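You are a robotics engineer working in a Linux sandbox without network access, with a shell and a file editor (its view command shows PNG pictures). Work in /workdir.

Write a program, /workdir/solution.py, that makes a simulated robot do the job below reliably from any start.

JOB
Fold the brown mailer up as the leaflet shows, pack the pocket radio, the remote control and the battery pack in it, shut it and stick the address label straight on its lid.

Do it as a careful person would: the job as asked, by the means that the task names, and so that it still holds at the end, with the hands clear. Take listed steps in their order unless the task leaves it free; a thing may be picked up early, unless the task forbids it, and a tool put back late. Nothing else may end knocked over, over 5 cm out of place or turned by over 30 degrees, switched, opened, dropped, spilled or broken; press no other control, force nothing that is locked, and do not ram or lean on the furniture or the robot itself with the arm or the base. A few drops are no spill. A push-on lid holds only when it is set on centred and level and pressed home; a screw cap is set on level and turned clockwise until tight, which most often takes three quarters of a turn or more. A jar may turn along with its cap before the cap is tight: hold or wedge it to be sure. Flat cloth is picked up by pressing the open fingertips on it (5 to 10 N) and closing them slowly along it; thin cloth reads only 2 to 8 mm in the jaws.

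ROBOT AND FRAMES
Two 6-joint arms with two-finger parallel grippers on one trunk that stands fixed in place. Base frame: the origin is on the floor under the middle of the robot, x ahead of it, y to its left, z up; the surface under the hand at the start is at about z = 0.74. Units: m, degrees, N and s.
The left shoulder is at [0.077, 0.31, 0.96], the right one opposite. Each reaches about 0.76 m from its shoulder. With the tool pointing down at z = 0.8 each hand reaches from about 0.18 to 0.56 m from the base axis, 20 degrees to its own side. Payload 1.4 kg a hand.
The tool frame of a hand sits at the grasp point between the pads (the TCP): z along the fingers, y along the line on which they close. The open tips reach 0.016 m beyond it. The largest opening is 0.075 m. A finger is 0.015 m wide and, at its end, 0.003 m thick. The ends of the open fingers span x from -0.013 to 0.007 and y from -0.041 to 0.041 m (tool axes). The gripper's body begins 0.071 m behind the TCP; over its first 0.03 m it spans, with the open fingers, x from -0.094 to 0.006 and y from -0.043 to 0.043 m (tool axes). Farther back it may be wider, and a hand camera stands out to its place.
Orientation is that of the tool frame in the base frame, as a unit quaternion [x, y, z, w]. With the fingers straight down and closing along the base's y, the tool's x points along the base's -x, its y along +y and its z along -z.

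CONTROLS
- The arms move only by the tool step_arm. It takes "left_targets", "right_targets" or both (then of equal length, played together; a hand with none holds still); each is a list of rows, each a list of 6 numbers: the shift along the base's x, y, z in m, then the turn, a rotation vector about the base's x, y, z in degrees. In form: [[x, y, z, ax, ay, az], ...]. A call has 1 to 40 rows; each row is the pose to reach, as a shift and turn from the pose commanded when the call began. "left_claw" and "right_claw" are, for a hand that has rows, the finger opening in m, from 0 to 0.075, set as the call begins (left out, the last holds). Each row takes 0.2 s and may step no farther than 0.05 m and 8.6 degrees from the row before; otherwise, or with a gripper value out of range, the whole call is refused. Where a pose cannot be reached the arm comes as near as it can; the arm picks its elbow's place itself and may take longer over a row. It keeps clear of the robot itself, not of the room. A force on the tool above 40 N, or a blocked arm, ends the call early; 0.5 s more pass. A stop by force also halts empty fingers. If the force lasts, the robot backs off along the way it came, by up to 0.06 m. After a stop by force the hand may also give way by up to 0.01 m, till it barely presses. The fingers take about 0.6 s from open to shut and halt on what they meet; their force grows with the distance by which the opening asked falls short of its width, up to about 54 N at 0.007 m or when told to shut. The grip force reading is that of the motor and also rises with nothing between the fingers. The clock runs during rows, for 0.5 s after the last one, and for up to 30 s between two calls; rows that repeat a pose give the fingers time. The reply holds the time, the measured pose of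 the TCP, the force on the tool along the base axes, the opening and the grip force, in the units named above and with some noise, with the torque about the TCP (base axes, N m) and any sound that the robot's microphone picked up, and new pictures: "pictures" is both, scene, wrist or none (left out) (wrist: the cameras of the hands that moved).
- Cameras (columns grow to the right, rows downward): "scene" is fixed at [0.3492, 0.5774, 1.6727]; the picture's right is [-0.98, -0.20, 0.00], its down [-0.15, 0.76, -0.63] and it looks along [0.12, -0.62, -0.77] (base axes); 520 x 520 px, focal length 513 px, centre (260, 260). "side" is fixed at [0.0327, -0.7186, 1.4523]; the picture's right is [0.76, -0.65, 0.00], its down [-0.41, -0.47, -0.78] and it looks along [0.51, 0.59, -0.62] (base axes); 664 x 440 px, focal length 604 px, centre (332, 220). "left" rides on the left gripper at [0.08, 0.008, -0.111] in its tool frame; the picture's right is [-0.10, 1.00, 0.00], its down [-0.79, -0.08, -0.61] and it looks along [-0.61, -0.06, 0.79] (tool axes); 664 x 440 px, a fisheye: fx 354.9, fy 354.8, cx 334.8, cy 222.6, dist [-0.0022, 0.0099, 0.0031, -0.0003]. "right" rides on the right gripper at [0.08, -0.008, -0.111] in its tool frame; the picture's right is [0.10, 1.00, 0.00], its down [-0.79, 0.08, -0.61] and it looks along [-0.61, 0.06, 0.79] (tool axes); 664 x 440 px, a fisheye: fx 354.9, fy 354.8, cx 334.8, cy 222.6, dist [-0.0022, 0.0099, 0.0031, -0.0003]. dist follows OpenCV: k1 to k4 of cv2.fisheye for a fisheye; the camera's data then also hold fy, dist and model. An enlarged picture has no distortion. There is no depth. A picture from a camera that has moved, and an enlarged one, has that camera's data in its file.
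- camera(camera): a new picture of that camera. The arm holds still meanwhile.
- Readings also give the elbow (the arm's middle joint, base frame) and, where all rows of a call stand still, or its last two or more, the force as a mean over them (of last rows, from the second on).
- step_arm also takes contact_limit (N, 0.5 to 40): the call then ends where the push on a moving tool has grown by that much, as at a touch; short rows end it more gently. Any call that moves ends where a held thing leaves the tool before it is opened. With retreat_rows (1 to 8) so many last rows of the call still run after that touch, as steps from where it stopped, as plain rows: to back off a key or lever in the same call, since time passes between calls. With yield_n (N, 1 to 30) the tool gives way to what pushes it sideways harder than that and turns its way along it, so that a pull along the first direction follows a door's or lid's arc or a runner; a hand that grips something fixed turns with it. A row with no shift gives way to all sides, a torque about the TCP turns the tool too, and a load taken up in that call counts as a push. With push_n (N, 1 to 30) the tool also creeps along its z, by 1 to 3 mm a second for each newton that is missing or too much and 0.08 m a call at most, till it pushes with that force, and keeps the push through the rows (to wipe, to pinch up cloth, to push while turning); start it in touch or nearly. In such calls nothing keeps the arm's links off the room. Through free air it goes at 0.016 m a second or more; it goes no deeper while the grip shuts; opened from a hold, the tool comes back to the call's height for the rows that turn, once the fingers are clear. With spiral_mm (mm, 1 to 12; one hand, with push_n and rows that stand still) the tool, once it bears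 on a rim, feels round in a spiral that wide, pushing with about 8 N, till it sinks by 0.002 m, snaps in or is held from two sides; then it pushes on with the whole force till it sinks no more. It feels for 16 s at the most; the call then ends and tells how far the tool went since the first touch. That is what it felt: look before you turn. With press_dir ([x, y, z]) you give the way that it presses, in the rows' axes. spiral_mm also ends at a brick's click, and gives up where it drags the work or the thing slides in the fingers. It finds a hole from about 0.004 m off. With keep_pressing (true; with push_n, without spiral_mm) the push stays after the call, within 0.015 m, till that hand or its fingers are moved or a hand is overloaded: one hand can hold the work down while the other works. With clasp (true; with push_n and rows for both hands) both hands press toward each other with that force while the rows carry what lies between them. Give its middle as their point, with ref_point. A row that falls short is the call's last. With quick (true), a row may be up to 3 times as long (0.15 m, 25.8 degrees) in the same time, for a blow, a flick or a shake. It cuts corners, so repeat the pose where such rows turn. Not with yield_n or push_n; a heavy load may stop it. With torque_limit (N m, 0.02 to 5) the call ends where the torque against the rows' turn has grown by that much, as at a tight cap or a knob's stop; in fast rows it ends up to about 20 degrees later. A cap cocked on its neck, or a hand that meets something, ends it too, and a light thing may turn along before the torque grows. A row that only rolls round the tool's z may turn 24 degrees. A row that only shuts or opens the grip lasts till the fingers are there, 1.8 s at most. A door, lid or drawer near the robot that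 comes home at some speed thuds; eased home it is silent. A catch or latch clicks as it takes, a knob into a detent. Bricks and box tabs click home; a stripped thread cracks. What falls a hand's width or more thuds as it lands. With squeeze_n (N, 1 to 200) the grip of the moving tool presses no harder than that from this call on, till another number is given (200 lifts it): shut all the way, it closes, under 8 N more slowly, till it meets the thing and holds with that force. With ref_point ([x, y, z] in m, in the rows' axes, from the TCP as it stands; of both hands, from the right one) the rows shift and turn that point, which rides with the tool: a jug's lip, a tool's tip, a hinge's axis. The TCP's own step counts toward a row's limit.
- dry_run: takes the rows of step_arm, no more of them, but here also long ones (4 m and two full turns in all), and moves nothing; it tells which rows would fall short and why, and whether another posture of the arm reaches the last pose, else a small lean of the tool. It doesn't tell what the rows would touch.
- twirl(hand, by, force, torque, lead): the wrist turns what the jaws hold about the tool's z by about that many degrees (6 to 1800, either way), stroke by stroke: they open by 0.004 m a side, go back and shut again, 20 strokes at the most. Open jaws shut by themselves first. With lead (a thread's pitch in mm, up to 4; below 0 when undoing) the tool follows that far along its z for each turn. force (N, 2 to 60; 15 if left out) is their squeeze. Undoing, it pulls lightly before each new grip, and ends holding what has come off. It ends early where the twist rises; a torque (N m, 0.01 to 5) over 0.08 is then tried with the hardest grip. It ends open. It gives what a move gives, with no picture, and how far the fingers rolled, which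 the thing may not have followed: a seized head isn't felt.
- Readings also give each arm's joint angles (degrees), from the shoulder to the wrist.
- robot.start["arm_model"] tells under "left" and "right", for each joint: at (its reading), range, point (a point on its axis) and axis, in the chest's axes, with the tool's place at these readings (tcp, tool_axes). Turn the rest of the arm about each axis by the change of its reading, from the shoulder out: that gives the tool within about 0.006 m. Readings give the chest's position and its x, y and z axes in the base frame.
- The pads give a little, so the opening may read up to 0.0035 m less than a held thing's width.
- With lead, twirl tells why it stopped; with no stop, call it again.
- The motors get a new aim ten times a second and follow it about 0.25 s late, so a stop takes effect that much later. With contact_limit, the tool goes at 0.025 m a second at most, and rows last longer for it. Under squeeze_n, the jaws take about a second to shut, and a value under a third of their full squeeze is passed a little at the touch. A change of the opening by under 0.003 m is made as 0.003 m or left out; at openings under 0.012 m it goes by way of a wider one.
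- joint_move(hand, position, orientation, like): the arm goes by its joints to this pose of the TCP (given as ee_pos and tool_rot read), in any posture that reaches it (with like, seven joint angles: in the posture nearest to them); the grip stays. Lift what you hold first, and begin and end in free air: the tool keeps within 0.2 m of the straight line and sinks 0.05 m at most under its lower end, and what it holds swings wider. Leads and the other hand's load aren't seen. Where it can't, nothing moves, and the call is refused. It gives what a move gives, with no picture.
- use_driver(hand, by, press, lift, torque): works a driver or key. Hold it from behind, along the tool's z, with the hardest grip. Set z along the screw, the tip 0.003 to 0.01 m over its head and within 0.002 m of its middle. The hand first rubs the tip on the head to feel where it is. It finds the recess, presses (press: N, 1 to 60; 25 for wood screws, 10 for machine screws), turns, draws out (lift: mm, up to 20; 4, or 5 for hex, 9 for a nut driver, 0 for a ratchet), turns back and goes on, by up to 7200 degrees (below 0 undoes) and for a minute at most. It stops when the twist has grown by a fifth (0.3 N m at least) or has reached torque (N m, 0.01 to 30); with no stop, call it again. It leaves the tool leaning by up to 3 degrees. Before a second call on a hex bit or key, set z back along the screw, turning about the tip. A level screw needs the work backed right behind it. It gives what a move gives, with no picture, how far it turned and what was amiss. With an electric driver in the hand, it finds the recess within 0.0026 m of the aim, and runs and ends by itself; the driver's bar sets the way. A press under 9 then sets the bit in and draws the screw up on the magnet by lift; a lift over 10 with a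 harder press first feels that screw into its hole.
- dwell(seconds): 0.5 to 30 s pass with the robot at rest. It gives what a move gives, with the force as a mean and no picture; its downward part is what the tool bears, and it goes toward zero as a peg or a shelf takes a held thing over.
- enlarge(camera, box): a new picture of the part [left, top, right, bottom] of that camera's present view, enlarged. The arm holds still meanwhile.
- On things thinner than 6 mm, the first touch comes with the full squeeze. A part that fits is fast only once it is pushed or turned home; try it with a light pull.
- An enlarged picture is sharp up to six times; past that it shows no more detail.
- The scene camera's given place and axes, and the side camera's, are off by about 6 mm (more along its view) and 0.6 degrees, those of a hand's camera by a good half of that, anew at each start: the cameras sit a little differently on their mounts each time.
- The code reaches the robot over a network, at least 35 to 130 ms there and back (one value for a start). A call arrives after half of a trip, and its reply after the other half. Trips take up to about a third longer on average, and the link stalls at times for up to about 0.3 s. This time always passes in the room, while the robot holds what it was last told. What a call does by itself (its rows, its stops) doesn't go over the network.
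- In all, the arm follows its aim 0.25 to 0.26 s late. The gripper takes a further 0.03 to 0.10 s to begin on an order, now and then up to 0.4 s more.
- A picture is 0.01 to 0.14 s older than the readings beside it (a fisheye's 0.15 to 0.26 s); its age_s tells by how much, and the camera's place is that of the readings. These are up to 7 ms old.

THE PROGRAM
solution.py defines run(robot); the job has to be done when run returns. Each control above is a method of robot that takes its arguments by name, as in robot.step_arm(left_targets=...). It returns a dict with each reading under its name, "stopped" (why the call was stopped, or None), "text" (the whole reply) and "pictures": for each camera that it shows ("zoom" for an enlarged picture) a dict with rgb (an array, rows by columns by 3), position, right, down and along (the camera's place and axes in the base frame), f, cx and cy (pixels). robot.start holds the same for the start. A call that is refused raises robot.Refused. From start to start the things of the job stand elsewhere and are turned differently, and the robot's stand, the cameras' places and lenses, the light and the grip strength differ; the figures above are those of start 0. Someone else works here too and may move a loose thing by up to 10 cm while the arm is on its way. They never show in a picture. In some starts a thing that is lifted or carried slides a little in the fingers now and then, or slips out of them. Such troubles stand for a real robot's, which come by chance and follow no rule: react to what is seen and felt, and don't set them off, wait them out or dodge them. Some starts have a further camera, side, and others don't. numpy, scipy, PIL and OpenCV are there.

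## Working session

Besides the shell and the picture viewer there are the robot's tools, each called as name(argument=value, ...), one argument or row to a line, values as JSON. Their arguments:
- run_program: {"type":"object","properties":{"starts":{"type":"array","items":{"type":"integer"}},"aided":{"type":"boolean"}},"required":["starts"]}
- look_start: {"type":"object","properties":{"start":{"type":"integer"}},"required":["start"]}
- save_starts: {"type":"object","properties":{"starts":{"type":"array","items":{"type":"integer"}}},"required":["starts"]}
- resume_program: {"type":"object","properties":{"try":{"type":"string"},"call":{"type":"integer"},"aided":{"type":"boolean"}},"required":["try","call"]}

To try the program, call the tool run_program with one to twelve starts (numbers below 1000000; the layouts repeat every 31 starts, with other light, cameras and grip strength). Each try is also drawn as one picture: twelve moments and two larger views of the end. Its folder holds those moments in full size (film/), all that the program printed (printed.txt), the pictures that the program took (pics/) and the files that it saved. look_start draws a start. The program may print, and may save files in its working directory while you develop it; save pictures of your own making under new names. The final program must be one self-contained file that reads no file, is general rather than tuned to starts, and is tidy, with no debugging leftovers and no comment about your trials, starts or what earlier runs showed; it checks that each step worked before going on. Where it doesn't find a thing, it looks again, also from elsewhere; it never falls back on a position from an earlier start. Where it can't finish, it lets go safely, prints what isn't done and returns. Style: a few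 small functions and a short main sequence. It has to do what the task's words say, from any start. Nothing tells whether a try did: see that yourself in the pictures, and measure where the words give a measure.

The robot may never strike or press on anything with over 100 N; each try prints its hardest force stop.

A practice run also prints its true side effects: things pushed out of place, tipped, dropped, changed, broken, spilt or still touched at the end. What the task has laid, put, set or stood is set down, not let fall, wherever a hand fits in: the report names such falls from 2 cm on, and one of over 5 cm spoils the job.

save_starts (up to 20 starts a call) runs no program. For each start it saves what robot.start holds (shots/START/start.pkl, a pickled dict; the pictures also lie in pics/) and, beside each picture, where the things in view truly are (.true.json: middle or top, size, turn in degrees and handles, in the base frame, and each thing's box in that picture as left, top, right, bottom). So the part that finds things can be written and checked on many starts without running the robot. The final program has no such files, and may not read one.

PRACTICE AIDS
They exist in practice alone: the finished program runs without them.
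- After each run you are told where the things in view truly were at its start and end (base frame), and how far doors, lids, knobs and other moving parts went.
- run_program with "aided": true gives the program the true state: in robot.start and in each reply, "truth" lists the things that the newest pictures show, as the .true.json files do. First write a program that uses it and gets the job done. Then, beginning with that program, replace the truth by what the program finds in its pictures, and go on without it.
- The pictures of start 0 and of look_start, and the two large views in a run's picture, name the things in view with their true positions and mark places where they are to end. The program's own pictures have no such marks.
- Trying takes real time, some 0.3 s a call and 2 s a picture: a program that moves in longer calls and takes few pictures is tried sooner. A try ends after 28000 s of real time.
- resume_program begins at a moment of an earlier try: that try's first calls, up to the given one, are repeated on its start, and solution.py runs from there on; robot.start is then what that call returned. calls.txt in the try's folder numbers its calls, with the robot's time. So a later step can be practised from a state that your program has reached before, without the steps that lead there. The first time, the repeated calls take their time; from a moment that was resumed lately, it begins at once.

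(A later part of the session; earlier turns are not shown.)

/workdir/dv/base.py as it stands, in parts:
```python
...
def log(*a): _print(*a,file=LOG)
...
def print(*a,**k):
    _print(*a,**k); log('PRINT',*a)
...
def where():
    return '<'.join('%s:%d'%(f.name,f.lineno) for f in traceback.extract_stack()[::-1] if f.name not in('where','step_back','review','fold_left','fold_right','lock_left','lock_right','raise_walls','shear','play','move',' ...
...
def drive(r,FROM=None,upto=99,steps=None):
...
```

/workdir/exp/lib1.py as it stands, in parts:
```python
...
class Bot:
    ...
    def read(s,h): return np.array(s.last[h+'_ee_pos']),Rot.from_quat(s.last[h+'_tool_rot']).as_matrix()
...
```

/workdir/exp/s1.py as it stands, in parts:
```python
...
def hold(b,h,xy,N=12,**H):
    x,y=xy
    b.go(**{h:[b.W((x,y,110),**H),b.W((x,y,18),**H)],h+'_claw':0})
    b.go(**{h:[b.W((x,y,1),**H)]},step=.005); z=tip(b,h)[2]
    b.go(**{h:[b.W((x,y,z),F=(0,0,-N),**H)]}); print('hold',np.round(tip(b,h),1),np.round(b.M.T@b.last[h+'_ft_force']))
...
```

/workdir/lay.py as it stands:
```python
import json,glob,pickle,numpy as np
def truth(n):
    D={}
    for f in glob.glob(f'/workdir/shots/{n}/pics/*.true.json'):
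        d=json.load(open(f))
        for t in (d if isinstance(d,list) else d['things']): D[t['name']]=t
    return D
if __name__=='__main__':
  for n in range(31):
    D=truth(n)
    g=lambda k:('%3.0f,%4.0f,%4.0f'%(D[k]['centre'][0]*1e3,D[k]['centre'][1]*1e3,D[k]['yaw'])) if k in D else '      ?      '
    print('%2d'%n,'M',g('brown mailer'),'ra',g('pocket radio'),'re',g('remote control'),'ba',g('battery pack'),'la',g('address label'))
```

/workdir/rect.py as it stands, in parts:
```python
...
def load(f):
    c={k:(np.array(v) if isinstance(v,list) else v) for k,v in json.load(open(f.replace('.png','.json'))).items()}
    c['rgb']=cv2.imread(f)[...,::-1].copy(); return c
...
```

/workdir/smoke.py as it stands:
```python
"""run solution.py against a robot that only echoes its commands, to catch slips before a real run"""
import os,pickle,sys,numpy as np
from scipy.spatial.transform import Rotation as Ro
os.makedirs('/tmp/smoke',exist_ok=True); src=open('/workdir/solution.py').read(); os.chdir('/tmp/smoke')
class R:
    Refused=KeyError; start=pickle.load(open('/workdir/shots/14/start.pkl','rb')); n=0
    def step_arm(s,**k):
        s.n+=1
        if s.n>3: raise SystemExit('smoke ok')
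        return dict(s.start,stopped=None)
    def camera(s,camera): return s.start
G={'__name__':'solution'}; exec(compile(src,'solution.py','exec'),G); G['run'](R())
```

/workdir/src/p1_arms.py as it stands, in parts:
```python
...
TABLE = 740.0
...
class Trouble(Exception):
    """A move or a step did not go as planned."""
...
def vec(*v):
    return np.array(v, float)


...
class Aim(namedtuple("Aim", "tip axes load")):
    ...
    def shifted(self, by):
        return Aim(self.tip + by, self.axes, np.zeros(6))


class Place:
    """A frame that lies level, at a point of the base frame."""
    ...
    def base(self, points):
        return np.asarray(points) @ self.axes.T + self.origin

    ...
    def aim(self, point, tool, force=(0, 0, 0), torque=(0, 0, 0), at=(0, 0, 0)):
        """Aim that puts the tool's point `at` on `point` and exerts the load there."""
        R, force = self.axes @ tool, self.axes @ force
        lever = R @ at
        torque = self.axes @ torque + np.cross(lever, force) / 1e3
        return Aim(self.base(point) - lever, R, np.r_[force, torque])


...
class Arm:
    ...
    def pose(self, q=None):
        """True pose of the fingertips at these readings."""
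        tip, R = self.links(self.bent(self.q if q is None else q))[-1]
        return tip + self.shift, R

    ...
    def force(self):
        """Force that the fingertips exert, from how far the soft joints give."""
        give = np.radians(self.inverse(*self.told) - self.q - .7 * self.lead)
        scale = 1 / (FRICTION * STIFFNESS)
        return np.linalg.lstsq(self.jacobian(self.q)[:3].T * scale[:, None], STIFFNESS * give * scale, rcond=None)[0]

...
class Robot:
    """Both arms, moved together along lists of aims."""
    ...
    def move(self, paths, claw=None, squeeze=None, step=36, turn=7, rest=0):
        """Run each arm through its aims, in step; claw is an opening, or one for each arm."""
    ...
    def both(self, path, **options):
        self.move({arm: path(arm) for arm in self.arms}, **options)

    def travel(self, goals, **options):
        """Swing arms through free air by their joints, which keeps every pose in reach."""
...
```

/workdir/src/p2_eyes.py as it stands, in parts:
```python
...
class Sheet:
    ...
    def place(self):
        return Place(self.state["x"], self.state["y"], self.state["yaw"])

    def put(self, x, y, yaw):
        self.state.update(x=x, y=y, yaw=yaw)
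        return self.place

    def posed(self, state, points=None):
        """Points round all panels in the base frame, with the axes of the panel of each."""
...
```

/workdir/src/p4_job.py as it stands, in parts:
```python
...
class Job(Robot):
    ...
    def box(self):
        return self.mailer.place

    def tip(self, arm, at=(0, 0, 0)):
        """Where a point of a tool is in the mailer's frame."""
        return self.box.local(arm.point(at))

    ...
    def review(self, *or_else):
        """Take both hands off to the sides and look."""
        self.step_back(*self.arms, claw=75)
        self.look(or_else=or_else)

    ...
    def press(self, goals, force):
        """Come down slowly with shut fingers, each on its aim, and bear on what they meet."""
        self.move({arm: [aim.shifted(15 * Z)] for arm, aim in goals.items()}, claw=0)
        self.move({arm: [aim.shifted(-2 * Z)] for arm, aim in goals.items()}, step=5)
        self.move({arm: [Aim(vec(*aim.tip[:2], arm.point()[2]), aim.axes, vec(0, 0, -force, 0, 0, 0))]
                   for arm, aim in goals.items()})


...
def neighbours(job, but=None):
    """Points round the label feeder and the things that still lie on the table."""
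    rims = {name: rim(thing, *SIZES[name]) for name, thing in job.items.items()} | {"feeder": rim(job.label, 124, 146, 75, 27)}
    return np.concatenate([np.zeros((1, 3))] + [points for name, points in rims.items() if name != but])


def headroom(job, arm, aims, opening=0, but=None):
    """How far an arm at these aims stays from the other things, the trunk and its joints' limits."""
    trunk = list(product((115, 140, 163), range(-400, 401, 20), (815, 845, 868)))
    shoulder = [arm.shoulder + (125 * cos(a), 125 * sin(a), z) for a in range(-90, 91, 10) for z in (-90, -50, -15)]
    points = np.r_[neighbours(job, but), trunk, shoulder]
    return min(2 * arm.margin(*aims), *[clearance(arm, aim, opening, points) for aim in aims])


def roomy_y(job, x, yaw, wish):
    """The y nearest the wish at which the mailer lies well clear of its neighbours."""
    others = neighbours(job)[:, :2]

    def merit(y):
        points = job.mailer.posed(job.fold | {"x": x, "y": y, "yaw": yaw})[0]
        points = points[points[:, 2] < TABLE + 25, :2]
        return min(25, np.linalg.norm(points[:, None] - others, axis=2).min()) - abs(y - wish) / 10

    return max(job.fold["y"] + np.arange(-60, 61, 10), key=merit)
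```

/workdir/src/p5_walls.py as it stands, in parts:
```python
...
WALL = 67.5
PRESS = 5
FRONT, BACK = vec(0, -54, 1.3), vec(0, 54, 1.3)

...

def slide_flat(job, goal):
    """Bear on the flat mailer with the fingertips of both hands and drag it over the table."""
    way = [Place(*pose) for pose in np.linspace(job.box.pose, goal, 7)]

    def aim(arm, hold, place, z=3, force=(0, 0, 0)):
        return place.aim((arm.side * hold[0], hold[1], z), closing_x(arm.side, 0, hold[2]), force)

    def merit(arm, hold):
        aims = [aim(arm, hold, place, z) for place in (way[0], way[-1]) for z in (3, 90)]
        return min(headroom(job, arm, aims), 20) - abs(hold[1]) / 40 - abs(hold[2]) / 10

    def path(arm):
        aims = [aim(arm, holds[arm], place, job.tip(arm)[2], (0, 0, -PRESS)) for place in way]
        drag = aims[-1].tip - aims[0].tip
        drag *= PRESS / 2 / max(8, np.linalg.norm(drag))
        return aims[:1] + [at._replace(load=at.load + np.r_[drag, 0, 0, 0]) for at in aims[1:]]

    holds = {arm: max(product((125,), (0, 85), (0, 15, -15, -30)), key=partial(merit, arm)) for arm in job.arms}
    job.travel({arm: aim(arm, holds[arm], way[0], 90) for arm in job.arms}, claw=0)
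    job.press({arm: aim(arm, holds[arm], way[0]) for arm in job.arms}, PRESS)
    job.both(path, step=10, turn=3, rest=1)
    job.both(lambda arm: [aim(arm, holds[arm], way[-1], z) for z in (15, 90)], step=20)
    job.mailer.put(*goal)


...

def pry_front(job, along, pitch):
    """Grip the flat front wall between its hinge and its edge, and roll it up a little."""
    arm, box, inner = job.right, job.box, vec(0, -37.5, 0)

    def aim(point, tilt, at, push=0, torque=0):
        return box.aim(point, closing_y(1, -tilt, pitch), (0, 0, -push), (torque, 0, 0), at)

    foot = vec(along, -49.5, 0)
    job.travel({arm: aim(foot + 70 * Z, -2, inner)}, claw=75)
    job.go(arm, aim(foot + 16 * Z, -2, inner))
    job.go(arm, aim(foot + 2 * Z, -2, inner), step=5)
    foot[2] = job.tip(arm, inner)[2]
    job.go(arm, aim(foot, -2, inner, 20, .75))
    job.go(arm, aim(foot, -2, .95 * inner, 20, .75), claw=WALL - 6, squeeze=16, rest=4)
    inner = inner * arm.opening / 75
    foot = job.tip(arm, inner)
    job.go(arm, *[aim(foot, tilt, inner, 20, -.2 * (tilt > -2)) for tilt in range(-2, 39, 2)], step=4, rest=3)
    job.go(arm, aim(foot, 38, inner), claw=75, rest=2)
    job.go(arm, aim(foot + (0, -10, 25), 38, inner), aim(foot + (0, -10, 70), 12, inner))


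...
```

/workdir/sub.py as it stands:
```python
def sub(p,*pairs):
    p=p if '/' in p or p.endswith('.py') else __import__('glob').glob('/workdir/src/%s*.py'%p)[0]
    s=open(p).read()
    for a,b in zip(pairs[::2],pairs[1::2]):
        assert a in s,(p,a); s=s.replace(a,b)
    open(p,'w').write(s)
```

run_program(
  starts=[3,6],
  aided=true,
)

```text
start 3: the program ran to its end; ended at 98 s after 73 calls; force stops 0; side effects: none; picture: runs/133_start3/film.png
truly, at the start (base frame, m): brown mailer middle [0.389, -0.014, 0.741], turned -63.0 degrees; pocket radio middle [0.342, 0.296, 0.748], turned -126.0 degrees; brown mailer inside top [0.392, -0.012, 0.743], turned -63.0 degrees; remote control middle [0.447, 0.323, 0.748], turned -91.0 degrees; battery pack middle [0.548, 0.296, 0.748], turned -84.0 degrees; address label middle [0.487, -0.308, 0.815], turned -94.0 degrees; brown mailer left inner wall middle [0.295, 0.17, 0.741], turned to 0.0 degrees (shut 90.0, open 0.0); brown mailer left wall top middle [0.311, 0.137, 0.741], turned to 0.0 degrees (shut 90.0, open 0.0); brown mailer left outer wall middle [0.328, 0.104, 0.741], turned to -0.0 degrees (shut 90.0, open 0.0); brown mailer left back ear middle [0.412, 0.131, 0.741], turned to 0.0 degrees (shut 90.0, open 0.0); brown mailer left front ear middle [0.258, 0.052, 0.741], turned to -0.0 degrees (shut 90.0, open 0.0); brown mailer left lid wing middle [0.493, 0.165, 0.741], turned to 0.0 degrees (shut 90.0, open 0.0); label feeder middle [0.525, -0.31, 0.777], turned -94.0 degrees; duster middle [0.495, -0.572, 0.761], its own corners [[0.571, -0.52, 0.741], [0.575, -0.598, 0.741], [0.419, -0.607, 0.741], [0.524, -0.53, 0.768]], 23% lying open; brown mailer back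 wall middle [0.467, 0.026, 0.741], turned to -0.0 degrees (shut 90.0, open 0.0); brown mailer right front ear middle [0.366, -0.159, 0.741], turned to -0.0 degrees (shut 90.0, open 0.0)
truly, at the end (base frame, m): brown mailer middle [0.39, -0.024, 0.742], turned -68.0 degrees; pocket radio middle [0.342, 0.296, 0.748], turned -126.0 degrees; brown mailer inside top [0.394, -0.023, 0.743], turned -68.0 degrees; remote control middle [0.447, 0.323, 0.748], turned -91.0 degrees; battery pack middle [0.548, 0.296, 0.748], turned -84.0 degrees; address label middle [0.487, -0.308, 0.815], turned -94.0 degrees; brown mailer left outer wall middle [0.341, 0.099, 0.742], turned to 0.0 degrees (shut 90.0, open 0.0); brown mailer left wall top middle [0.327, 0.133, 0.742], turned to 0.1 degrees (shut 90.0, open 0.0); brown mailer left inner wall middle [0.314, 0.168, 0.742], turned to -0.0 degrees (shut 90.0, open 0.0); brown mailer left back ear middle [0.426, 0.118, 0.742], turned to 0.1 degrees (shut 90.0, open 0.0); brown mailer right front ear middle [0.353, -0.167, 0.742], turned to 0.0 degrees (shut 90.0, open 0.0); brown mailer left front ear middle [0.266, 0.054, 0.742], turned to 0.1 degrees (shut 90.0, open 0.0); brown mailer right inner wall middle [0.466, -0.216, 0.742], turned to -0.1 degrees (shut 90.0, open 0.0); brown mailer right wall top middle [0.453, -0.182, 0.742], turned to 0.1 degrees (shut 90.0, open 0.0); label feeder middle [0.525, -0.31, 0.777], turned -94.0 degrees; brown mailer right outer wall middle [0.439, -0.148, 0.742], turned to 0.0 degrees (shut 90.0, open 0.0)
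truly, parts that move: brown mailer left inner wall turns from 90 (shut) to 0 (open) degrees: 0 at the start, 0 to 0 on the way, -0 at the end; brown mailer left wall top turns from 90 (shut) to 0 (open) degrees: 0 at the start, 0 to 0.1 on the way, 0.1 at the end; brown mailer left outer wall turns from 90 (shut) to 0 (open) degrees: -0 at the start, -0 to 0.1 on the way, 0 at the end; brown mailer left back ear turns from 90 (shut) to 0 (open) degrees: 0 at the start, 0 to 0.1 on the way, 0.1 at the end; brown mailer left front ear turns from 90 (shut) to 0 (open) degrees: -0 at the start, -0 to 0.1 on the way, 0.1 at the end; brown mailer left lid wing turns from 90 (shut) to 0 (open) degrees: 0 at the start, 0 to 0 on the way, 0 at the end; brown mailer back wall turns from 90 (shut) to 0 (open) degrees: -0 at the start, -0 to -0 on the way, 0 at the end; brown mailer right front ear turns from 90 (shut) to 0 (open) degrees: -0 at the start, -0 to -0 on the way, 0 at the end
FAILED 1 lay_out the mailer would not slide into place

start 6: the program ran to its end; ended at 74 s after 62 calls; force stops 0; side effects: none; picture: runs/133_start6/film.png
truly, at the start (base frame, m): brown mailer middle [0.429, -0.142, 0.741], turned -69.0 degrees; pocket radio middle [0.387, 0.153, 0.748], turned -112.0 degrees; brown mailer inside top [0.432, -0.141, 0.743], turned -69.0 degrees; remote control middle [0.477, 0.2, 0.748], turned -95.0 degrees; battery pack middle [0.549, 0.162, 0.748], turned -62.0 degrees; address label middle [0.479, -0.516, 0.815], turned -94.0 degrees; brown mailer front wall middle [0.347, -0.174, 0.741], turned to 0.0 degrees (shut 90.0, open 0.0); brown mailer right front ear middle [0.391, -0.284, 0.741], turned to -0.0 degrees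 (shut 90.0, open 0.0); brown mailer right outer wall middle [0.476, -0.266, 0.741], turned to -0.0 degrees (shut 90.0, open 0.0); brown mailer right wall top middle [0.49, -0.301, 0.741], turned to 0.0 degrees (shut 90.0, open 0.0); brown mailer right inner wall middle [0.503, -0.335, 0.741], turned to 0.0 degrees (shut 90.0, open 0.0); brown mailer right back ear middle [0.552, -0.222, 0.741], turned to 0.0 degrees (shut 90.0, open 0.0); brown mailer back wall middle [0.511, -0.11, 0.741], turned to -0.0 degrees (shut 90.0, open 0.0); brown mailer left front ear middle [0.305, -0.062, 0.741], turned to -0.0 degrees (shut 90.0, open 0.0); brown mailer left outer wall middle [0.381, -0.018, 0.741], turned to -0.0 degrees (shut 90.0, open 0.0); brown mailer left wall top middle [0.368, 0.016, 0.741], turned to 0.0 degrees (shut 90.0, open 0.0)
truly, at the end (base frame, m): brown mailer middle [0.436, -0.166, 0.742], turned -93.0 degrees; pocket radio middle [0.387, 0.153, 0.748], turned -112.0 degrees; brown mailer inside top [0.44, -0.167, 0.743], turned -93.0 degrees; remote control middle [0.477, 0.2, 0.748], turned -95.0 degrees; battery pack middle [0.549, 0.162, 0.748], turned -62.0 degrees; address label middle [0.479, -0.516, 0.815], turned -94.0 degrees; brown mailer right front ear middle [0.343, -0.28, 0.742], turned to 0.0 degrees (shut 90.0, open 0.0); brown mailer right outer wall middle [0.428, -0.299, 0.742], turned to 0.0 degrees (shut 90.0, open 0.0); brown mailer right wall top middle [0.426, -0.336, 0.742], turned to 0.2 degrees (shut 90.0, open 0.0); brown mailer left inner wall middle [0.448, 0.04, 0.742], turned to -0.0 degrees (shut 90.0, open 0.0); brown mailer right inner wall middle [0.424, -0.373, 0.742], turned to 0.0 degrees (shut 90.0,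 open 0.0); brown mailer left wall top middle [0.446, 0.003, 0.742], turned to 0.1 degrees (shut 90.0, open 0.0); brown mailer right back ear middle [0.516, -0.29, 0.742], turned to 0.0 degrees (shut 90.0, open 0.0); brown mailer left outer wall middle [0.444, -0.034, 0.742], turned to 0.0 degrees (shut 90.0, open 0.0); brown mailer front wall middle [0.349, -0.161, 0.742], turned to 0.0 degrees (shut 90.0, open 0.0); brown mailer left front ear middle [0.356, -0.043, 0.742], turned to 0.0 degrees (shut 90.0, open 0.0)
truly, parts that move: brown mailer front wall turns from 90 (shut) to 0 (open) degrees: 0 at the start, 0 to 0 on the way, 0 at the end; brown mailer right front ear turns from 90 (shut) to 0 (open) degrees: -0 at the start, -0 to -0 on the way, 0 at the end; brown mailer right outer wall turns from 90 (shut) to 0 (open) degrees: -0 at the start, -0 to -0 on the way, 0 at the end; brown mailer right wall top turns from 90 (shut) to 0 (open) degrees: 0 at the start, 0 to 0.2 on the way, 0.2 at the end; brown mailer right inner wall turns from 90 (shut) to 0 (open) degrees: 0 at the start, 0 to 0 on the way, 0 at the end; brown mailer right back ear turns from 90 (shut) to 0 (open) degrees: 0 at the start, 0 to 0 on the way, 0 at the end; brown mailer back wall turns from 90 (shut) to 0 (open) degrees: -0 at the start, -0 to -0 on the way, -0 at the end; brown mailer left front ear turns from 90 (shut) to 0 (open) degrees: -0 at the start, -0 to -0 on the way, 0 at the end
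all done 58 calls
```

```bash
cd /workdir && cat > sl <<'EOF'
#!/bin/bash
for d in runs/$1_*; do echo == $d; grep -E "slide_flat|LOOK.*lay_out" $d/log.txt | awk '/LOOK/{print; n=0; next} {n++} n==5' | sed 's/<[a-z_]*:[0-9]*//g; s/  */ /g; s/\[ /[/g; s/ o0.0//g' | cut -c1-150 | head -${2:-9}; done
EOF
chmod +x sl; ./sl 133
```

```text
== runs/133_start3
LOOK 2 #33 lay_out:947 m0.98 0.2s [388.8 -15.6 -63. ] > [390.4 -15.2 -62.9] err [1.4 -1.2 0.1] 
 #38 t52 slide_flat:938 L[-57 31 2]>[-82 23 3] f[7 2 -8] s8 R[165 -83 8]>[167 -86 4] f[0 -5 0] s4 
LOOK 3 #42 lay_out:954 m0.98 0.6s [391.8 -75.2 -90. ] > [393.6 -24.6 -67.5] err [1.6 -1.6 -0.5] 
 #47 t65 slide_flat:938 L[-70 27 2]>[-93 19 3] f[7 3 -9] s8 R[161 -69 8]>[162 -72 4] f[0 -4 -1] s3 
LOOK 4 #51 lay_out:954 m0.97 0.6s [391.8 -74.6 -90. ] > [393.4 -25.2 -67.9] err [1.4 -1.2 0.1] 
 #56 t79 slide_flat:938 L[-70 27 2]>[-102 13 3] f[8 4 -10] s10 R[162 -67 8]>[163 -71 5] f[0 -5 -1] s3 
LOOK 5 #60 lay_out:954 m0.98 0.6s [391.8 -75.2 -90. ] > [391.9 -25.9 -68.1] err [1.9 -1.9 -0.1] 
 #65 t92 slide_flat:938 L[-70 28 2]>[-93 19 3] f[7 3 -8] s8 R[162 -65 8]>[165 -69 4] f[0 -6 1] s2 
LOOK 6 #69 lay_out:954 m0.97 0.6s [391.8 -75.9 -90. ] > [391. -26. -68.4] err [1. -2. -0.4] 
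== runs/133_start6
LOOK 2 #39 lay_out:947 m0.97 0.2s [434. -140.5 -68.9] > [434.2 -141.1 -68.9] err [5.2 0.9 0.1] 
 #44 t57 slide_flat:938 L[-90 57 1]>[-93 55 1] f[2 3 -6] s10 R[132 -58 4]>[135 -56 3] f[0 -4 -2] s6 
LOOK 3 #48 lay_out:954 m0.96 0.4s [441.1 -161.1 -96.2] > [441. -157.2 -87.1] err [6. 0.8 -0.1] 
 #53 t69 slide_flat:938 L[-113 19 2]>[-113 15 1] f[2 3 -6] s9 R[133 -20 3]>[135 -17 3] f[1 -3 -4] s6 
LOOK 4 #57 lay_out:954 m0.96 0.4s [441.1 -167.2 -96.2] > [442.1 -165.6 -93.2] err [6.1 0.4 -0.2] 
```

```bash
cd /workdir && ls runs/133_start3 runs/133_start3/film | head -30; python3 - <<'EOF'
import json,glob
for n in (3,6,0,11,17,20):
    for f in glob.glob(f'shots/{n}/pics/*scene*.true.json'):
        T=json.load(open(f)); T=T if isinstance(T,list) else T.get('things',T)
        for t in T:
            if 'leaflet' in t['name']: print(n,{k:v for k,v in t.items() if k in('centre','size','yaw')})
EOF
```

```text
runs/133_start3:
calls.txt
cases.pkl
film
film.png
log.txt
marks.pkl
pics
printed.txt
solution.py

runs/133_start3/film:
00_0s.png
01_9s.png
02_31s.png
03_36s.png
04_43s.png
05_54s.png
06_59s.png
07_72s.png
08_79s.png
09_86s.png
10_97s.png
11_98s.png
```

View /workdir/runs/133_start3/film/11_98s.png

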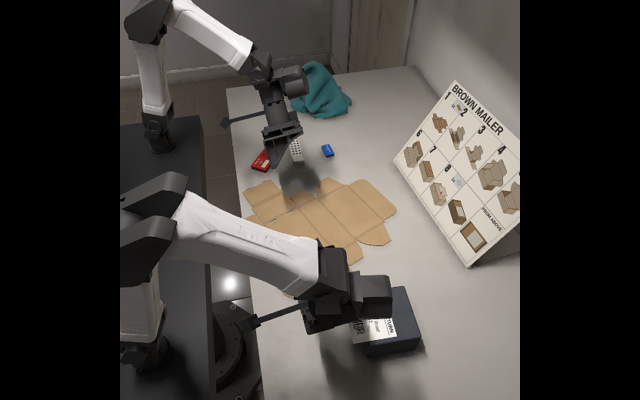

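```bash
cd /workdir && python3 - <<'EOF'
from dev import *
for n in range(31):
    try: T=truth(n)
    except Exception as e: print(n,e); continue
    T=T if isinstance(T,dict) else {t['name']:t for t in T}
    m=T['brown mailer']; l=T.get('mailer leaflet')
    P=Place(m['centre'][0]*1e3,m['centre'][1]*1e3,m['yaw'])
    print(n,P.pose.round(),P.base([[-65,289,0],[65,289,0]])[:,:2].round().tolist(), l and (l['centre'],l.get('size'),l['yaw']))
EOF
```

```text
0 [ 453. -140. -129.] [[719.0, -271.0], [637.0, -372.0]] None
1 [327.  22. -88.] [[614.0, 97.0], [618.0, -33.0]] None
2 [ 409. -117.  -87.] [[694.0, -37.0], [701.0, -167.0]] None
3 [389. -14. -63.] [[617.0, 175.0], [676.0, 59.0]] None
4 [ 308. -177.  -99.] [[604.0, -158.0], [583.0, -286.0]] None
5 [434. -62. -76.] [[699.0, 71.0], [730.0, -55.0]] None
6 [ 429. -142.  -69.] [[676.0, 22.0], [722.0, -99.0]] None
7 [ 378. -108. -119.] [[662.0, -191.0], [599.0, -305.0]] None
8 [412.   6. -97.] [[707.0, 35.0], [691.0, -94.0]] None
9 [ 421. -152. -131.] [[682.0, -293.0], [596.0, -391.0]] None
10 [ 421.  -69. -112.] [[713.0, -117.0], [665.0, -238.0]] None
11 [ 466.  -55. -100.] [[762.0, -41.0], [739.0, -169.0]] None
12 [ 339. -135.  -74.] [[599.0, 7.0], [635.0, -118.0]] None
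13 [459. -84. -93.] [[751.0, -34.0], [744.0, -164.0]] None
14 [376. -81. -82.] [[653.0, 24.0], [671.0, -105.0]] None
15 [ 368. -130. -109.] [[662.0, -163.0], [620.0, -286.0]] None
16 [378. -42. -68.] [[622.0, 127.0], [670.0, 6.0]] None
17 [458. -55. -73.] [[715.0, 92.0], [753.0, -33.0]] None
18 [ 362. -121. -125.] [[636.0, -234.0], [561.0, -340.0]] None
19 [333.  57. -61.] [[554.0, 254.0], [617.0, 140.0]] None
20 [478.  22. -96.] [[772.0, 56.0], [759.0, -73.0]] None
21 [ 374. -118.  -71.] [[626.0, 38.0], [668.0, -85.0]] None
22 [308. -44. -83.] [[587.0, 56.0], [603.0, -73.0]] None
23 [ 301. -111.  -71.] [[553.0, 45.0], [595.0, -78.0]] None
24 [ 317.  -11. -109.] [[611.0, -44.0], [569.0, -167.0]] None
25 [397.  40. -98.] [[692.0, 64.0], [674.0, -65.0]] None
26 [391.   7. -97.] [[686.0, 36.0], [670.0, -93.0]] None
27 [ 314.   35. -102.] [[610.0, 38.0], [583.0, -89.0]] None
28 [ 309. -168. -108.] [[604.0, -195.0], [564.0, -319.0]] None
29 [ 378.  -37. -105.] [[674.0, -49.0], [640.0, -175.0]] None
30 [ 420. -148.  -92.] [[711.0, -93.0], [707.0, -223.0]] None
```

```bash
cd /workdir && cat > e.py <<'EOF'
from sub import sub
s=open('src/p4_job.py').read()
a=s.index('def roomy_y')
s=s[:a]+'''def leeway(job, goal):
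    """How far the mailer stays from its neighbours, at the goal and on the way there."""
    others, gaps = neighbours(job), []
    for pose in np.linspace(job.box.pose, goal, 6)[1:]:
        card = job.mailer.posed(job.fold | dict(zip(("x", "y", "yaw"), pose)))[0]
        gaps.append(np.linalg.norm(card[card[:, 2] < TABLE + 25, None, :2] - others[:, :2], axis=2).min())
    return min(gaps[-1], 2 * min(gaps) - 5)


def roomy_y(job, x, yaw, wish):
    """The y nearest the wish at which the mailer lies well clear of its neighbours."""
    return max(job.fold["y"] + np.arange(-60, 61, 10), key=lambda y: min(25, leeway(job, (x, y, yaw))) - abs(y - wish) / 10)
'''
open('src/p4_job.py','w').write(s)
sub('p5','for arm in job.arms}, claw=0)\n    job.press({arm: aim(arm, holds[arm], way[0])','for arm in job.arms}, claw=0)\n    job.press({arm: aim(arm, holds[arm], way[0])')
EOF
python3 e.py; cat > dv/w.py <<'EOF'
def attempt(job,step,_a=attempt):
    return step(job)
CLAW=0; PITCH=0; LEAN=0
_move=Robot.move
def dmove(job,paths,claw=None,**k):
    if claw==0 and 'slide_flat' in where(): claw=CLAW
    return _move(job,paths,claw=claw,**k)
Robot.move=dmove
_cx=closing_x
def closing_x(side,lean=0,pitch=0):
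    return _cx(side,LEAN,PITCH) if 'slide_flat' in where() else _cx(side,lean,pitch)
def trial(job):
    global PRESS,CLAW,PITCH,LEAN
    job.review(); sg=1
    for PRESS,CLAW,PITCH,LEAN in (5,0,0,0),(9,0,0,0),(5,20,0,0),(9,20,0,0),(6,0,-20,0),(6,0,20,0),(6,30,0,15):
        for d in vec(0,0,-20),vec(-30,0,20),vec(30,0,0):
            b=job.box.pose; before={key: job.fold[key] for key in ("x", "y", "yaw")}
            slide_flat(job,b+d); job.review(before); log('RES',PRESS,CLAW,PITCH,LEAN,d,(job.box.pose-b).round())
def run(r): drive(r,steps=[survey,trial])
EOF
./b w
```

```text
2010 solution.py
```

run_program(
  starts=[14],
)

```text
start 14: the program ran to its end; ended at 229 s after 171 calls; force stops 0; side effects: none; picture: runs/134_start14/film.png
truly, at the start (base frame, m): brown mailer middle [0.376, -0.081, 0.741], turned -82.0 degrees; pocket radio middle [0.334, 0.216, 0.748], turned -82.0 degrees; brown mailer inside top [0.38, -0.08, 0.743], turned -82.0 degrees; remote control middle [0.462, 0.275, 0.748], turned -116.0 degrees; battery pack middle [0.545, 0.192, 0.748], turned -96.0 degrees; address label middle [0.449, -0.428, 0.815], turned -71.0 degrees; brown mailer front wall middle [0.289, -0.093, 0.741], turned to 0.0 degrees (shut 90.0, open 0.0); brown mailer right front ear middle [0.306, -0.21, 0.741], turned to -0.0 degrees (shut 90.0, open 0.0); brown mailer right outer wall middle [0.393, -0.212, 0.741], turned to -0.0 degrees (shut 90.0, open 0.0); brown mailer left front ear middle [0.274, 0.025, 0.741], turned to -0.0 degrees (shut 90.0, open 0.0); brown mailer right wall top middle [0.398, -0.249, 0.741], turned to 0.0 degrees (shut 90.0, open 0.0); brown mailer back wall middle [0.463, -0.069, 0.741], turned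 to -0.0 degrees (shut 90.0, open 0.0); brown mailer left outer wall middle [0.358, 0.05, 0.741], turned to -0.0 degrees (shut 90.0, open 0.0); brown mailer right back ear middle [0.477, -0.187, 0.741], turned to 0.0 degrees (shut 90.0, open 0.0); brown mailer right inner wall middle [0.403, -0.286, 0.741], turned to 0.0 degrees (shut 90.0, open 0.0); brown mailer left wall top middle [0.353, 0.087, 0.741], turned to 0.0 degrees (shut 90.0, open 0.0)
truly, at the end (base frame, m): brown mailer middle [0.4, -0.075, 0.742], turned -88.0 degrees; pocket radio middle [0.334, 0.216, 0.748], turned -82.0 degrees; brown mailer inside top [0.404, -0.075, 0.743], turned -88.0 degrees; remote control middle [0.462, 0.275, 0.748], turned -116.0 degrees; battery pack middle [0.545, 0.192, 0.748], turned -96.0 degrees; address label middle [0.449, -0.428, 0.815], turned -71.0 degrees; brown mailer right inner wall middle [0.406, -0.282, 0.742], turned to -0.0 degrees (shut 90.0, open 0.0); brown mailer left inner wall middle [0.394, 0.131, 0.742], turned to -0.0 degrees (shut 90.0, open 0.0); brown mailer right wall top middle [0.405, -0.245, 0.742], turned to 0.3 degrees (shut 90.0, open 0.0); brown mailer left wall top middle [0.395, 0.094, 0.742], turned to 0.3 degrees (shut 90.0, open 0.0); brown mailer right outer wall middle [0.403, -0.208, 0.741], turned to 0.0 degrees (shut 90.0, open 0.0); brown mailer left outer wall middle [0.396, 0.057, 0.741], turned to -0.0 degrees (shut 90.0, open 0.0); brown mailer left front ear middle [0.31, 0.041, 0.742], turned to 0.0 degrees (shut 90.0, open 0.0); brown mailer right front ear middle [0.317, -0.197, 0.742], turned to 0.0 degrees (shut 90.0, open 0.0); brown mailer right back ear middle [0.49, -0.192, 0.742], turned to 0.0 degrees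 (shut 90.0, open 0.0); brown mailer left back ear middle [0.483, 0.046, 0.742], turned to 0.1 degrees (shut 90.0, open 0.0)
truly, parts that move: brown mailer front wall turns from 90 (shut) to 0 (open) degrees: 0 at the start, 0 to 0 on the way, 0 at the end; brown mailer right front ear turns from 90 (shut) to 0 (open) degrees: -0 at the start, -0 to 0.1 on the way, 0 at the end; brown mailer right outer wall turns from 90 (shut) to 0 (open) degrees: -0 at the start, -0 to -0 on the way, 0 at the end; brown mailer left front ear turns from 90 (shut) to 0 (open) degrees: -0 at the start, -0 to 0.1 on the way, 0 at the end; brown mailer right wall top turns from 90 (shut) to 0 (open) degrees: 0 at the start, 0 to 0.3 on the way, 0.3 at the end; brown mailer back wall turns from 90 (shut) to 0 (open) degrees: -0 at the start, -0 to -0 on the way, -0 at the end; brown mailer left outer wall turns from 90 (shut) to 0 (open) degrees: -0 at the start, -0 to -0 on the way, -0 at the end; brown mailer right back ear turns from 90 (shut) to 0 (open) degrees: 0 at the start, 0 to 0 on the way, 0 at the end
FAILED 1 trial the left arm can't reach [399.  47. 830.]
```

```bash
cd /workdir && grep RES runs/134_*/log.txt | sed 's/  */ /g; s/\[ /[/g; s/\. / /g' | awk '{printf "%s%s", (NR%3==1?$0:" | " substr($0,index($0,"["))), (NR%3==0?"\n":"")}'
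```

```text
RES 5 0 0 0 [0 0 -20.] [1 1 -12.] | [-30 0 20.] [-19 0 13.] | [30 0 0.] [24 1 -1.]
RES 9 0 0 0 [0 0 -20.] [-1 3 -14.] | [-30 0 20.] [-17 -2 14.] | [30 0 0.] [24 1 -1.]
RES 5 20 0 0 [0 0 -20.] [-1 1 -14.] | [-30 0 20.] [-19 0 13.] | [30 0 0.] [27 1 -1.]
RES 9 20 0 0 [0 0 -20.] [-1 2 -14.] | [-30 0 20.] [-18 -1 14.] | [30 0 0.] [27 -0 -1.]
RES 6 0 -20 0 [0 0 -20.] [-0 0 -12.] | [-30 0 20.] [-24 -1 11.] | [30 0 0.] [23 -1 -0.]
```

```bash
cd /workdir && cat > e.py <<'EOF'
from sub import sub
s=open('src/p5_walls.py').read()
a=s.index('def slide_flat'); b=s.index('def pry_front')
s=s[:a]+'''def slide_flat(job, shift):
    """Bear on the flat mailer with both hands and drag it; the fingertips creep, so they go a third farther."""
    way = [Place(*job.box.pose + share * shift) for share in np.linspace(0, 1.35, 7)]

    def aim(arm, place, z, force=(0, 0, 0), hold=None):
        y, pitch = hold or holds[arm]
        return place.aim((arm.side * 125, y, z), closing_x(arm.side, 0, pitch), force)

    def merit(arm, hold):
        aims = [aim(arm, place, z, hold=hold) for place in (way[0], way[-1]) for z in (3, 90)]
        return min(headroom(job, arm, aims, 20), 20) - hold[0] / 40 - abs(hold[1]) / 10

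    def path(arm):
        aims = [aim(arm, place, job.tip(arm)[2], (0, 0, -6)) for place in way]
        drag = aims[-1].tip - aims[0].tip
        drag *= 3 / max(8, np.linalg.norm(drag))
        return aims[:1] + [at._replace(load=at.load + np.r_[drag, 0, 0, 0]) for at in aims[1:]]

    holds = {arm: max(product((0, 85), (0, 15, -15, -30)), key=partial(merit, arm)) for arm in job.arms}
    job.travel({arm: aim(arm, way[0], 90) for arm in job.arms}, claw=20)
    job.press({arm: aim(arm, way[0], 3) for arm in job.arms}, 6)
    job.both(path, step=10, turn=3, rest=1)
    job.both(lambda arm: [aim(arm, way[-1], z) for z in (15, 90)], step=20)
    job.mailer.put(*job.box.pose + shift)


def lay_out(job):
    """Bring the flat mailer square before the robot, with its front wall on the table."""
    turn = np.interp(job.edge, (260, 350), (0, 14))
    x = max(job.edge + 135 + turn / 2, np.clip(job.fold["x"], 380, 400))
    job.review()
    for _ in range(6):
        before = {key: job.fold[key] for key in ("x", "y", "yaw")}
        shift = vec(x, roomy_y(job, x, -90 - turn, -75), -90 - turn) - job.box.pose
        if (abs(shift) < (10, 25, 8 - turn / 4)).all():
            return
        slide_flat(job, shift / max(1, *abs(shift) / (70, 60, 25)))
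        job.review(before)
    raise Trouble("the mailer would not slide into place")


'''+s[b:]
s=s.replace("PRESS = 5\n","")
open('src/p5_walls.py','w').write(s)
sub('p4','''        """Come down slowly with shut fingers, each on its aim, and bear on what they meet."""
        self.move({arm: [aim.shifted(15 * Z)] for arm, aim in goals.items()}, claw=0)''','''        """Come down slowly, each hand on its aim, and bear on what the fingertips meet."""
        self.move({arm: [aim.shifted(15 * Z)] for arm, aim in goals.items()})''')
EOF
python3 e.py; grep -n "job.press\|\.press(" src/*.py; grep -E "peel_label|PRINT|NEAR.*peel" runs/132_start5/log.txt | sed 's/<[a-z_]*:[0-9]*//g; s/  */ /g; s/\[ /[/g' | cut -c1-130 | head -32; grep -E "pick|PRINT|FIND.*radio" runs/132_start1/log.txt | sed 's/<[a-z_]*:[0-9]*//g; s/  */ /g; s/\[ /[/g' | cut -c1-130 | head -18
```

```text
src/p5_walls.py:34:    job.press({arm: aim(arm, way[0], 3) for arm in job.arms}, 6)
src/p5_walls.py:164:    job.press({job.left: aim}, force)
 #471 t812 peel_label:1759 R[515 35 220]>[515 35 219] o75.0 f[0 0 0] s5 
 #472 t816 peel_label:1760 L[254 144 151]>[257 143 153] o25.6 f[-1 -1 0] s6 
NEAR 50 lies_at:831 True [6.4 0. ] -117 m0.50
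 #474 t818 peel_label:1763 L[254 144 81]>[254 143 82] o25.6 f[3 3 -1] s7 
 #475 t819 peel_label:1764 L[258 166 81]>[257 165 84] o25.6 f[3 3 -2] s7 
 #476 t820 peel_label:1765 L[258 166 81]>[257 166 85] o0.2 f[4 5 -3] s5 
 #477 t822 peel_label:1767 L[259 165 85]>[257 167 90] o0.2 f[4 5 -3] s7 
 #478 t824 peel_label:1767 L[261 165 90]>[259 167 98] o0.0 f[3 5 -3] s6 
 #479 t825 peel_label:1767 L[262 165 100]>[261 166 104] o0.0 f[0 0 -1] s4 
 #480 t827 peel_label:1767 L[262 165 110]>[262 166 108] o0.0 f[-5 -7 3] s3 
 #481 t829 peel_label:1769 L[258 166 81]>[256 167 84] o0.0 f[1 2 -1] s9 
PRINT lay_label: the label would not peel off
 #501 t851 peel_label:1759 R[514 35 220]>[513 37 223] o75.0 f[1 0 -3] s3 
 #502 t855 peel_label:1760 L[254 143 151]>[253 143 151] o25.9 f[3 4 -1] s3 
NEAR 55 lies_at:831 True [8.9 -0.7] -116 m0.48
 #504 t857 peel_label:1763 L[254 143 81]>[253 143 82] o25.9 f[3 3 -1] s6 
 #505 t858 peel_label:1764 L[258 164 81]>[256 165 83] o25.9 f[4 4 -2] s11 
 #506 t860 peel_label:1765 L[258 164 81]>[257 165 85] o0.2 f[4 5 -2] s8 
 #507 t862 peel_label:1767 L[259 164 85]>[257 167 90] o0.2 f[4 6 -3] s10 
 #508 t863 peel_label:1767 L[261 164 90]>[259 166 94] o0.2 f[2 3 -2] s7 
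 #509 t865 peel_label:1767 L[262 164 100]>[260 166 98] o0.2 f[-1 -2 1] s5 
 #510 t867 peel_label:1767 L[262 164 110]>[260 166 100] o0.2 f[-5 -8 4] s7 
 #511 t868 peel_label:1769 L[258 164 81]>[257 167 86] o0.2 f[1 2 0] s7 
PRINT lay_label: the label would not peel off
 #531 t891 peel_label:1759 R[514 36 220]>[512 36 221] o75.0 f[1 0 -1] s3 
 #532 t895 peel_label:1760 L[254 145 151]>[257 144 153] o25.8 f[0 0 0] s5 
NEAR 60 lies_at:831 True [8.2 0.2] -116 m0.51
 #534 t897 peel_label:1763 L[254 145 81]>[256 147 81] o25.8 f[-5 -6 3] s7 
 #535 t898 peel_label:1764 L[257 167 81]>[257 171 85] o25.8 f[-1 -1 1] s7 
 #536 t900 peel_label:1765 L[257 167 81]>[257 171 84] o0.2 f[0 0 1] s8 
 #537 t901 peel_label:1767 L[258 167 85]>[257 172 89] o0.2 f[1 1 0] s5 
 #538 t903 peel_label:1767 L[260 166 90]>[259 171 96] o0.2 f[4 5 -2] s5 
FIND 0 4 pocket radio [300.5 329.7 -96.7] [5.5 3.7 0.3]
FIND 24 1 pocket radio [299.1 331.1 -96.7] [4.1 5.1 0.3]
 #306 t528 pick:1480 L[-362 69 143]>[-362 69 141] o74.3 f[0 0 0] s1 
 #307 t530 pick:1480 L[-362 69 53]>[-362 69 52] o74.3 f[0 0 0] s2 
NEAR 25 lies_at:831 True [-2.6 -1.6] -97 m0.60
 #309 t530 pick:1486 L[-361 67 25]>[-361 67 24] o74.3 f[0 0 -2] s3 
 #310 t532 pick:1487 L[-361 67 3]>[-361 66 3] o74.3 f[0 1 -4] s2 
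 #311 t536 pick:1490 L[-361 67 3]>[-361 64 1] o0.0 f[0 1 -1] s1 
PRINT pack: the fingers missed the pocket radio
FIND 27 1 pocket radio [302.3 418.8 -96.9] [5.3 5.8 -0.9]
 #322 t553 pick:1480 L[-439 111 143]>[-439 110 141] o72.0 f[0 0 0] s1 
 #323 t555 pick:1480 L[-439 111 53]>[-440 110 53] o72.0 f[0 1 -3] s2 
NEAR 28 lies_at:831 True [-2. 0.8] -98 m0.52
 #325 t556 pick:1486 L[-440 110 25]>[-441 108 25] o72.0 f[0 1 -2] s2 
 #326 t557 pick:1487 L[-440 110 3]>[-441 109 2] o72.0 f[0 0 -1] s2 
 #327 t559 pick:1490 L[-440 110 3]>[-441 108 1] o53.5 f[0 0 1] s1 
 #350 t593 pick:1480 L[-340 180 144]>[-339 181 145] o56.3 f[0 1 -1] s2 
 #351 t595 pick:1480 L[-340 180 54]>[-340 180 56] o56.3 f[0 1 -2] s1 
```

```bash
cd /workdir && for r in 132_start5 132_start1 132_start8 131_start7 131_start5; do echo $r; grep -E "peel_label" runs/$r/log.txt | grep -v NEAR | tail -9 | sed 's/<[a-z_]*:[0-9]*//g; s/  */ /g; s/\[ /[/g; s/ t[0-9]* peel_label:[0-9]*//; s/\[-*[0-9]* -*[0-9]* \([0-9]*\)\]>\[-*[0-9]* -*[0-9]* \([0-9]*\)\]/\1>\2/; s/#[0-9]*//' | tr '\n' '|'; echo; done; sed -n '/^def label_on_lid/,/^def dab/p' src/p8_lid.py >/dev/null; grep -E "^ *#(48[0-9]|49[0-9]) " runs/132_start5/log.txt | sed 's/<[a-z_]*:[0-9]*//g; s/  */ /g; s/\[ /[/g' | cut -c1-110 | head -8
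```

```text
132_start5
  L81>85 o25.8 f[-1 -1 1] s7 |  L81>84 o0.2 f[0 0 1] s8 |  L85>89 o0.2 f[1 1 0] s5 |  L90>96 o0.2 f[4 5 -2] s5 |  L100>101 o0.2 f[2 3 -1] s7 |  L110>109 o0.2 f[-1 -2 1] s4 |  L125>118 o0.2 f[0 -1 1] s2 |  L141>133 o0.2 f[-1 -1 2] s6 |  L181>174 o0.2 f[-3 -3 2] s6 |
132_start1
  R81>80 o25.9 f[-1 -3 1] s3 |  R81>82 o0.2 f[-1 -4 1] s2 |  R85>85 o0.2 f[-1 -3 0] s3 |  R90>91 o0.2 f[0 -4 1] s4 |  R100>100 o0.2 f[0 -3 0] s3 |  R110>112 o0.2 f[0 -4 0] s1 |  R125>127 o0.2 f[0 -4 0] s1 |  R141>142 o0.2 f[0 -2 1] s1 |  R181>180 o0.2 f[-1 -5 2] s3 |
132_start8
  R81>82 o27.3 f[0 0 -1] s1 |  R81>82 o0.0 f[0 3 0] s2 |  R85>86 o0.0 f[0 2 -1] s1 |  R90>90 o0.0 f[0 1 0] s3 |  R100>100 o0.0 f[0 1 0] s3 |  R110>111 o0.0 f[1 1 1] s3 |  R125>125 o0.0 f[1 1 1] s2 |  R141>142 o0.0 f[0 2 0] s2 |  R181>181 o0.0 f[1 1 1] s2 |
131_start7
  R81>82 o25.9 f[-3 -3 -1] s1 |  R81>82 o0.0 f[-2 -3 -1] s1 |  R85>87 o0.0 f[-2 -2 -1] s4 |  R90>91 o0.0 f[-1 -1 0] s3 |  R100>100 o0.0 f[-1 -2 0] s3 |  R110>111 o0.0 f[0 -1 0] s2 |  R125>124 o0.0 f[0 -2 0] s2 |  R141>142 o0.0 f[-1 -3 0] s3 |  R181>182 o0.0 f[-1 -3 0] s3 |
131_start5

 #480 t827 peel_label:1767 L[262 165 110]>[262 166 108] o0.0 f[-5 -7 3] s3 
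 #481 t829 peel_label:1769 L[258 166 81]>[256 167 84] o0.0 f[1 2 -1] s9 
 #482 t830 withdraw:1835 L[258 166 81]>[256 169 89] o20.0 f[1 1 -2] s2 
 #483 t831 withdraw:1835 L[246 146 100]>[242 146 95] o20.0 f[2 2 -1] s5 
 #484 t832 withdraw:1835 L[236 130 107]>[232 129 100] o20.0 f[1 1 0] s4 
 #485 t834 withdraw:1835 L[236 130 152]>[233 129 144] o20.0 f[1 2 -1] s2 
 #486 t838 L[-177 -78 150]>[-178 -80 150] o75.0 f[0 0 -1] s3 R[193 10 150]>[193 10 147] o75.0 f[1 0 1] s3 
 #490 t840 find:851 R[322 128 229]>[321 131 229] o75.0 f[0 1 -2] s5 
```

```bash
cd /workdir && cat > e.py <<'EOF'
from sub import sub
sub('p8','''        if np.linalg.norm(arm.force()) > 9:''','''        if arm.force()[2] > 7 or arm.opening > 1.5:''')
EOF
python3 e.py; ./b all && python3 smoke.py | tail -1
```

```text
1992 solution.py
smoke ok
```

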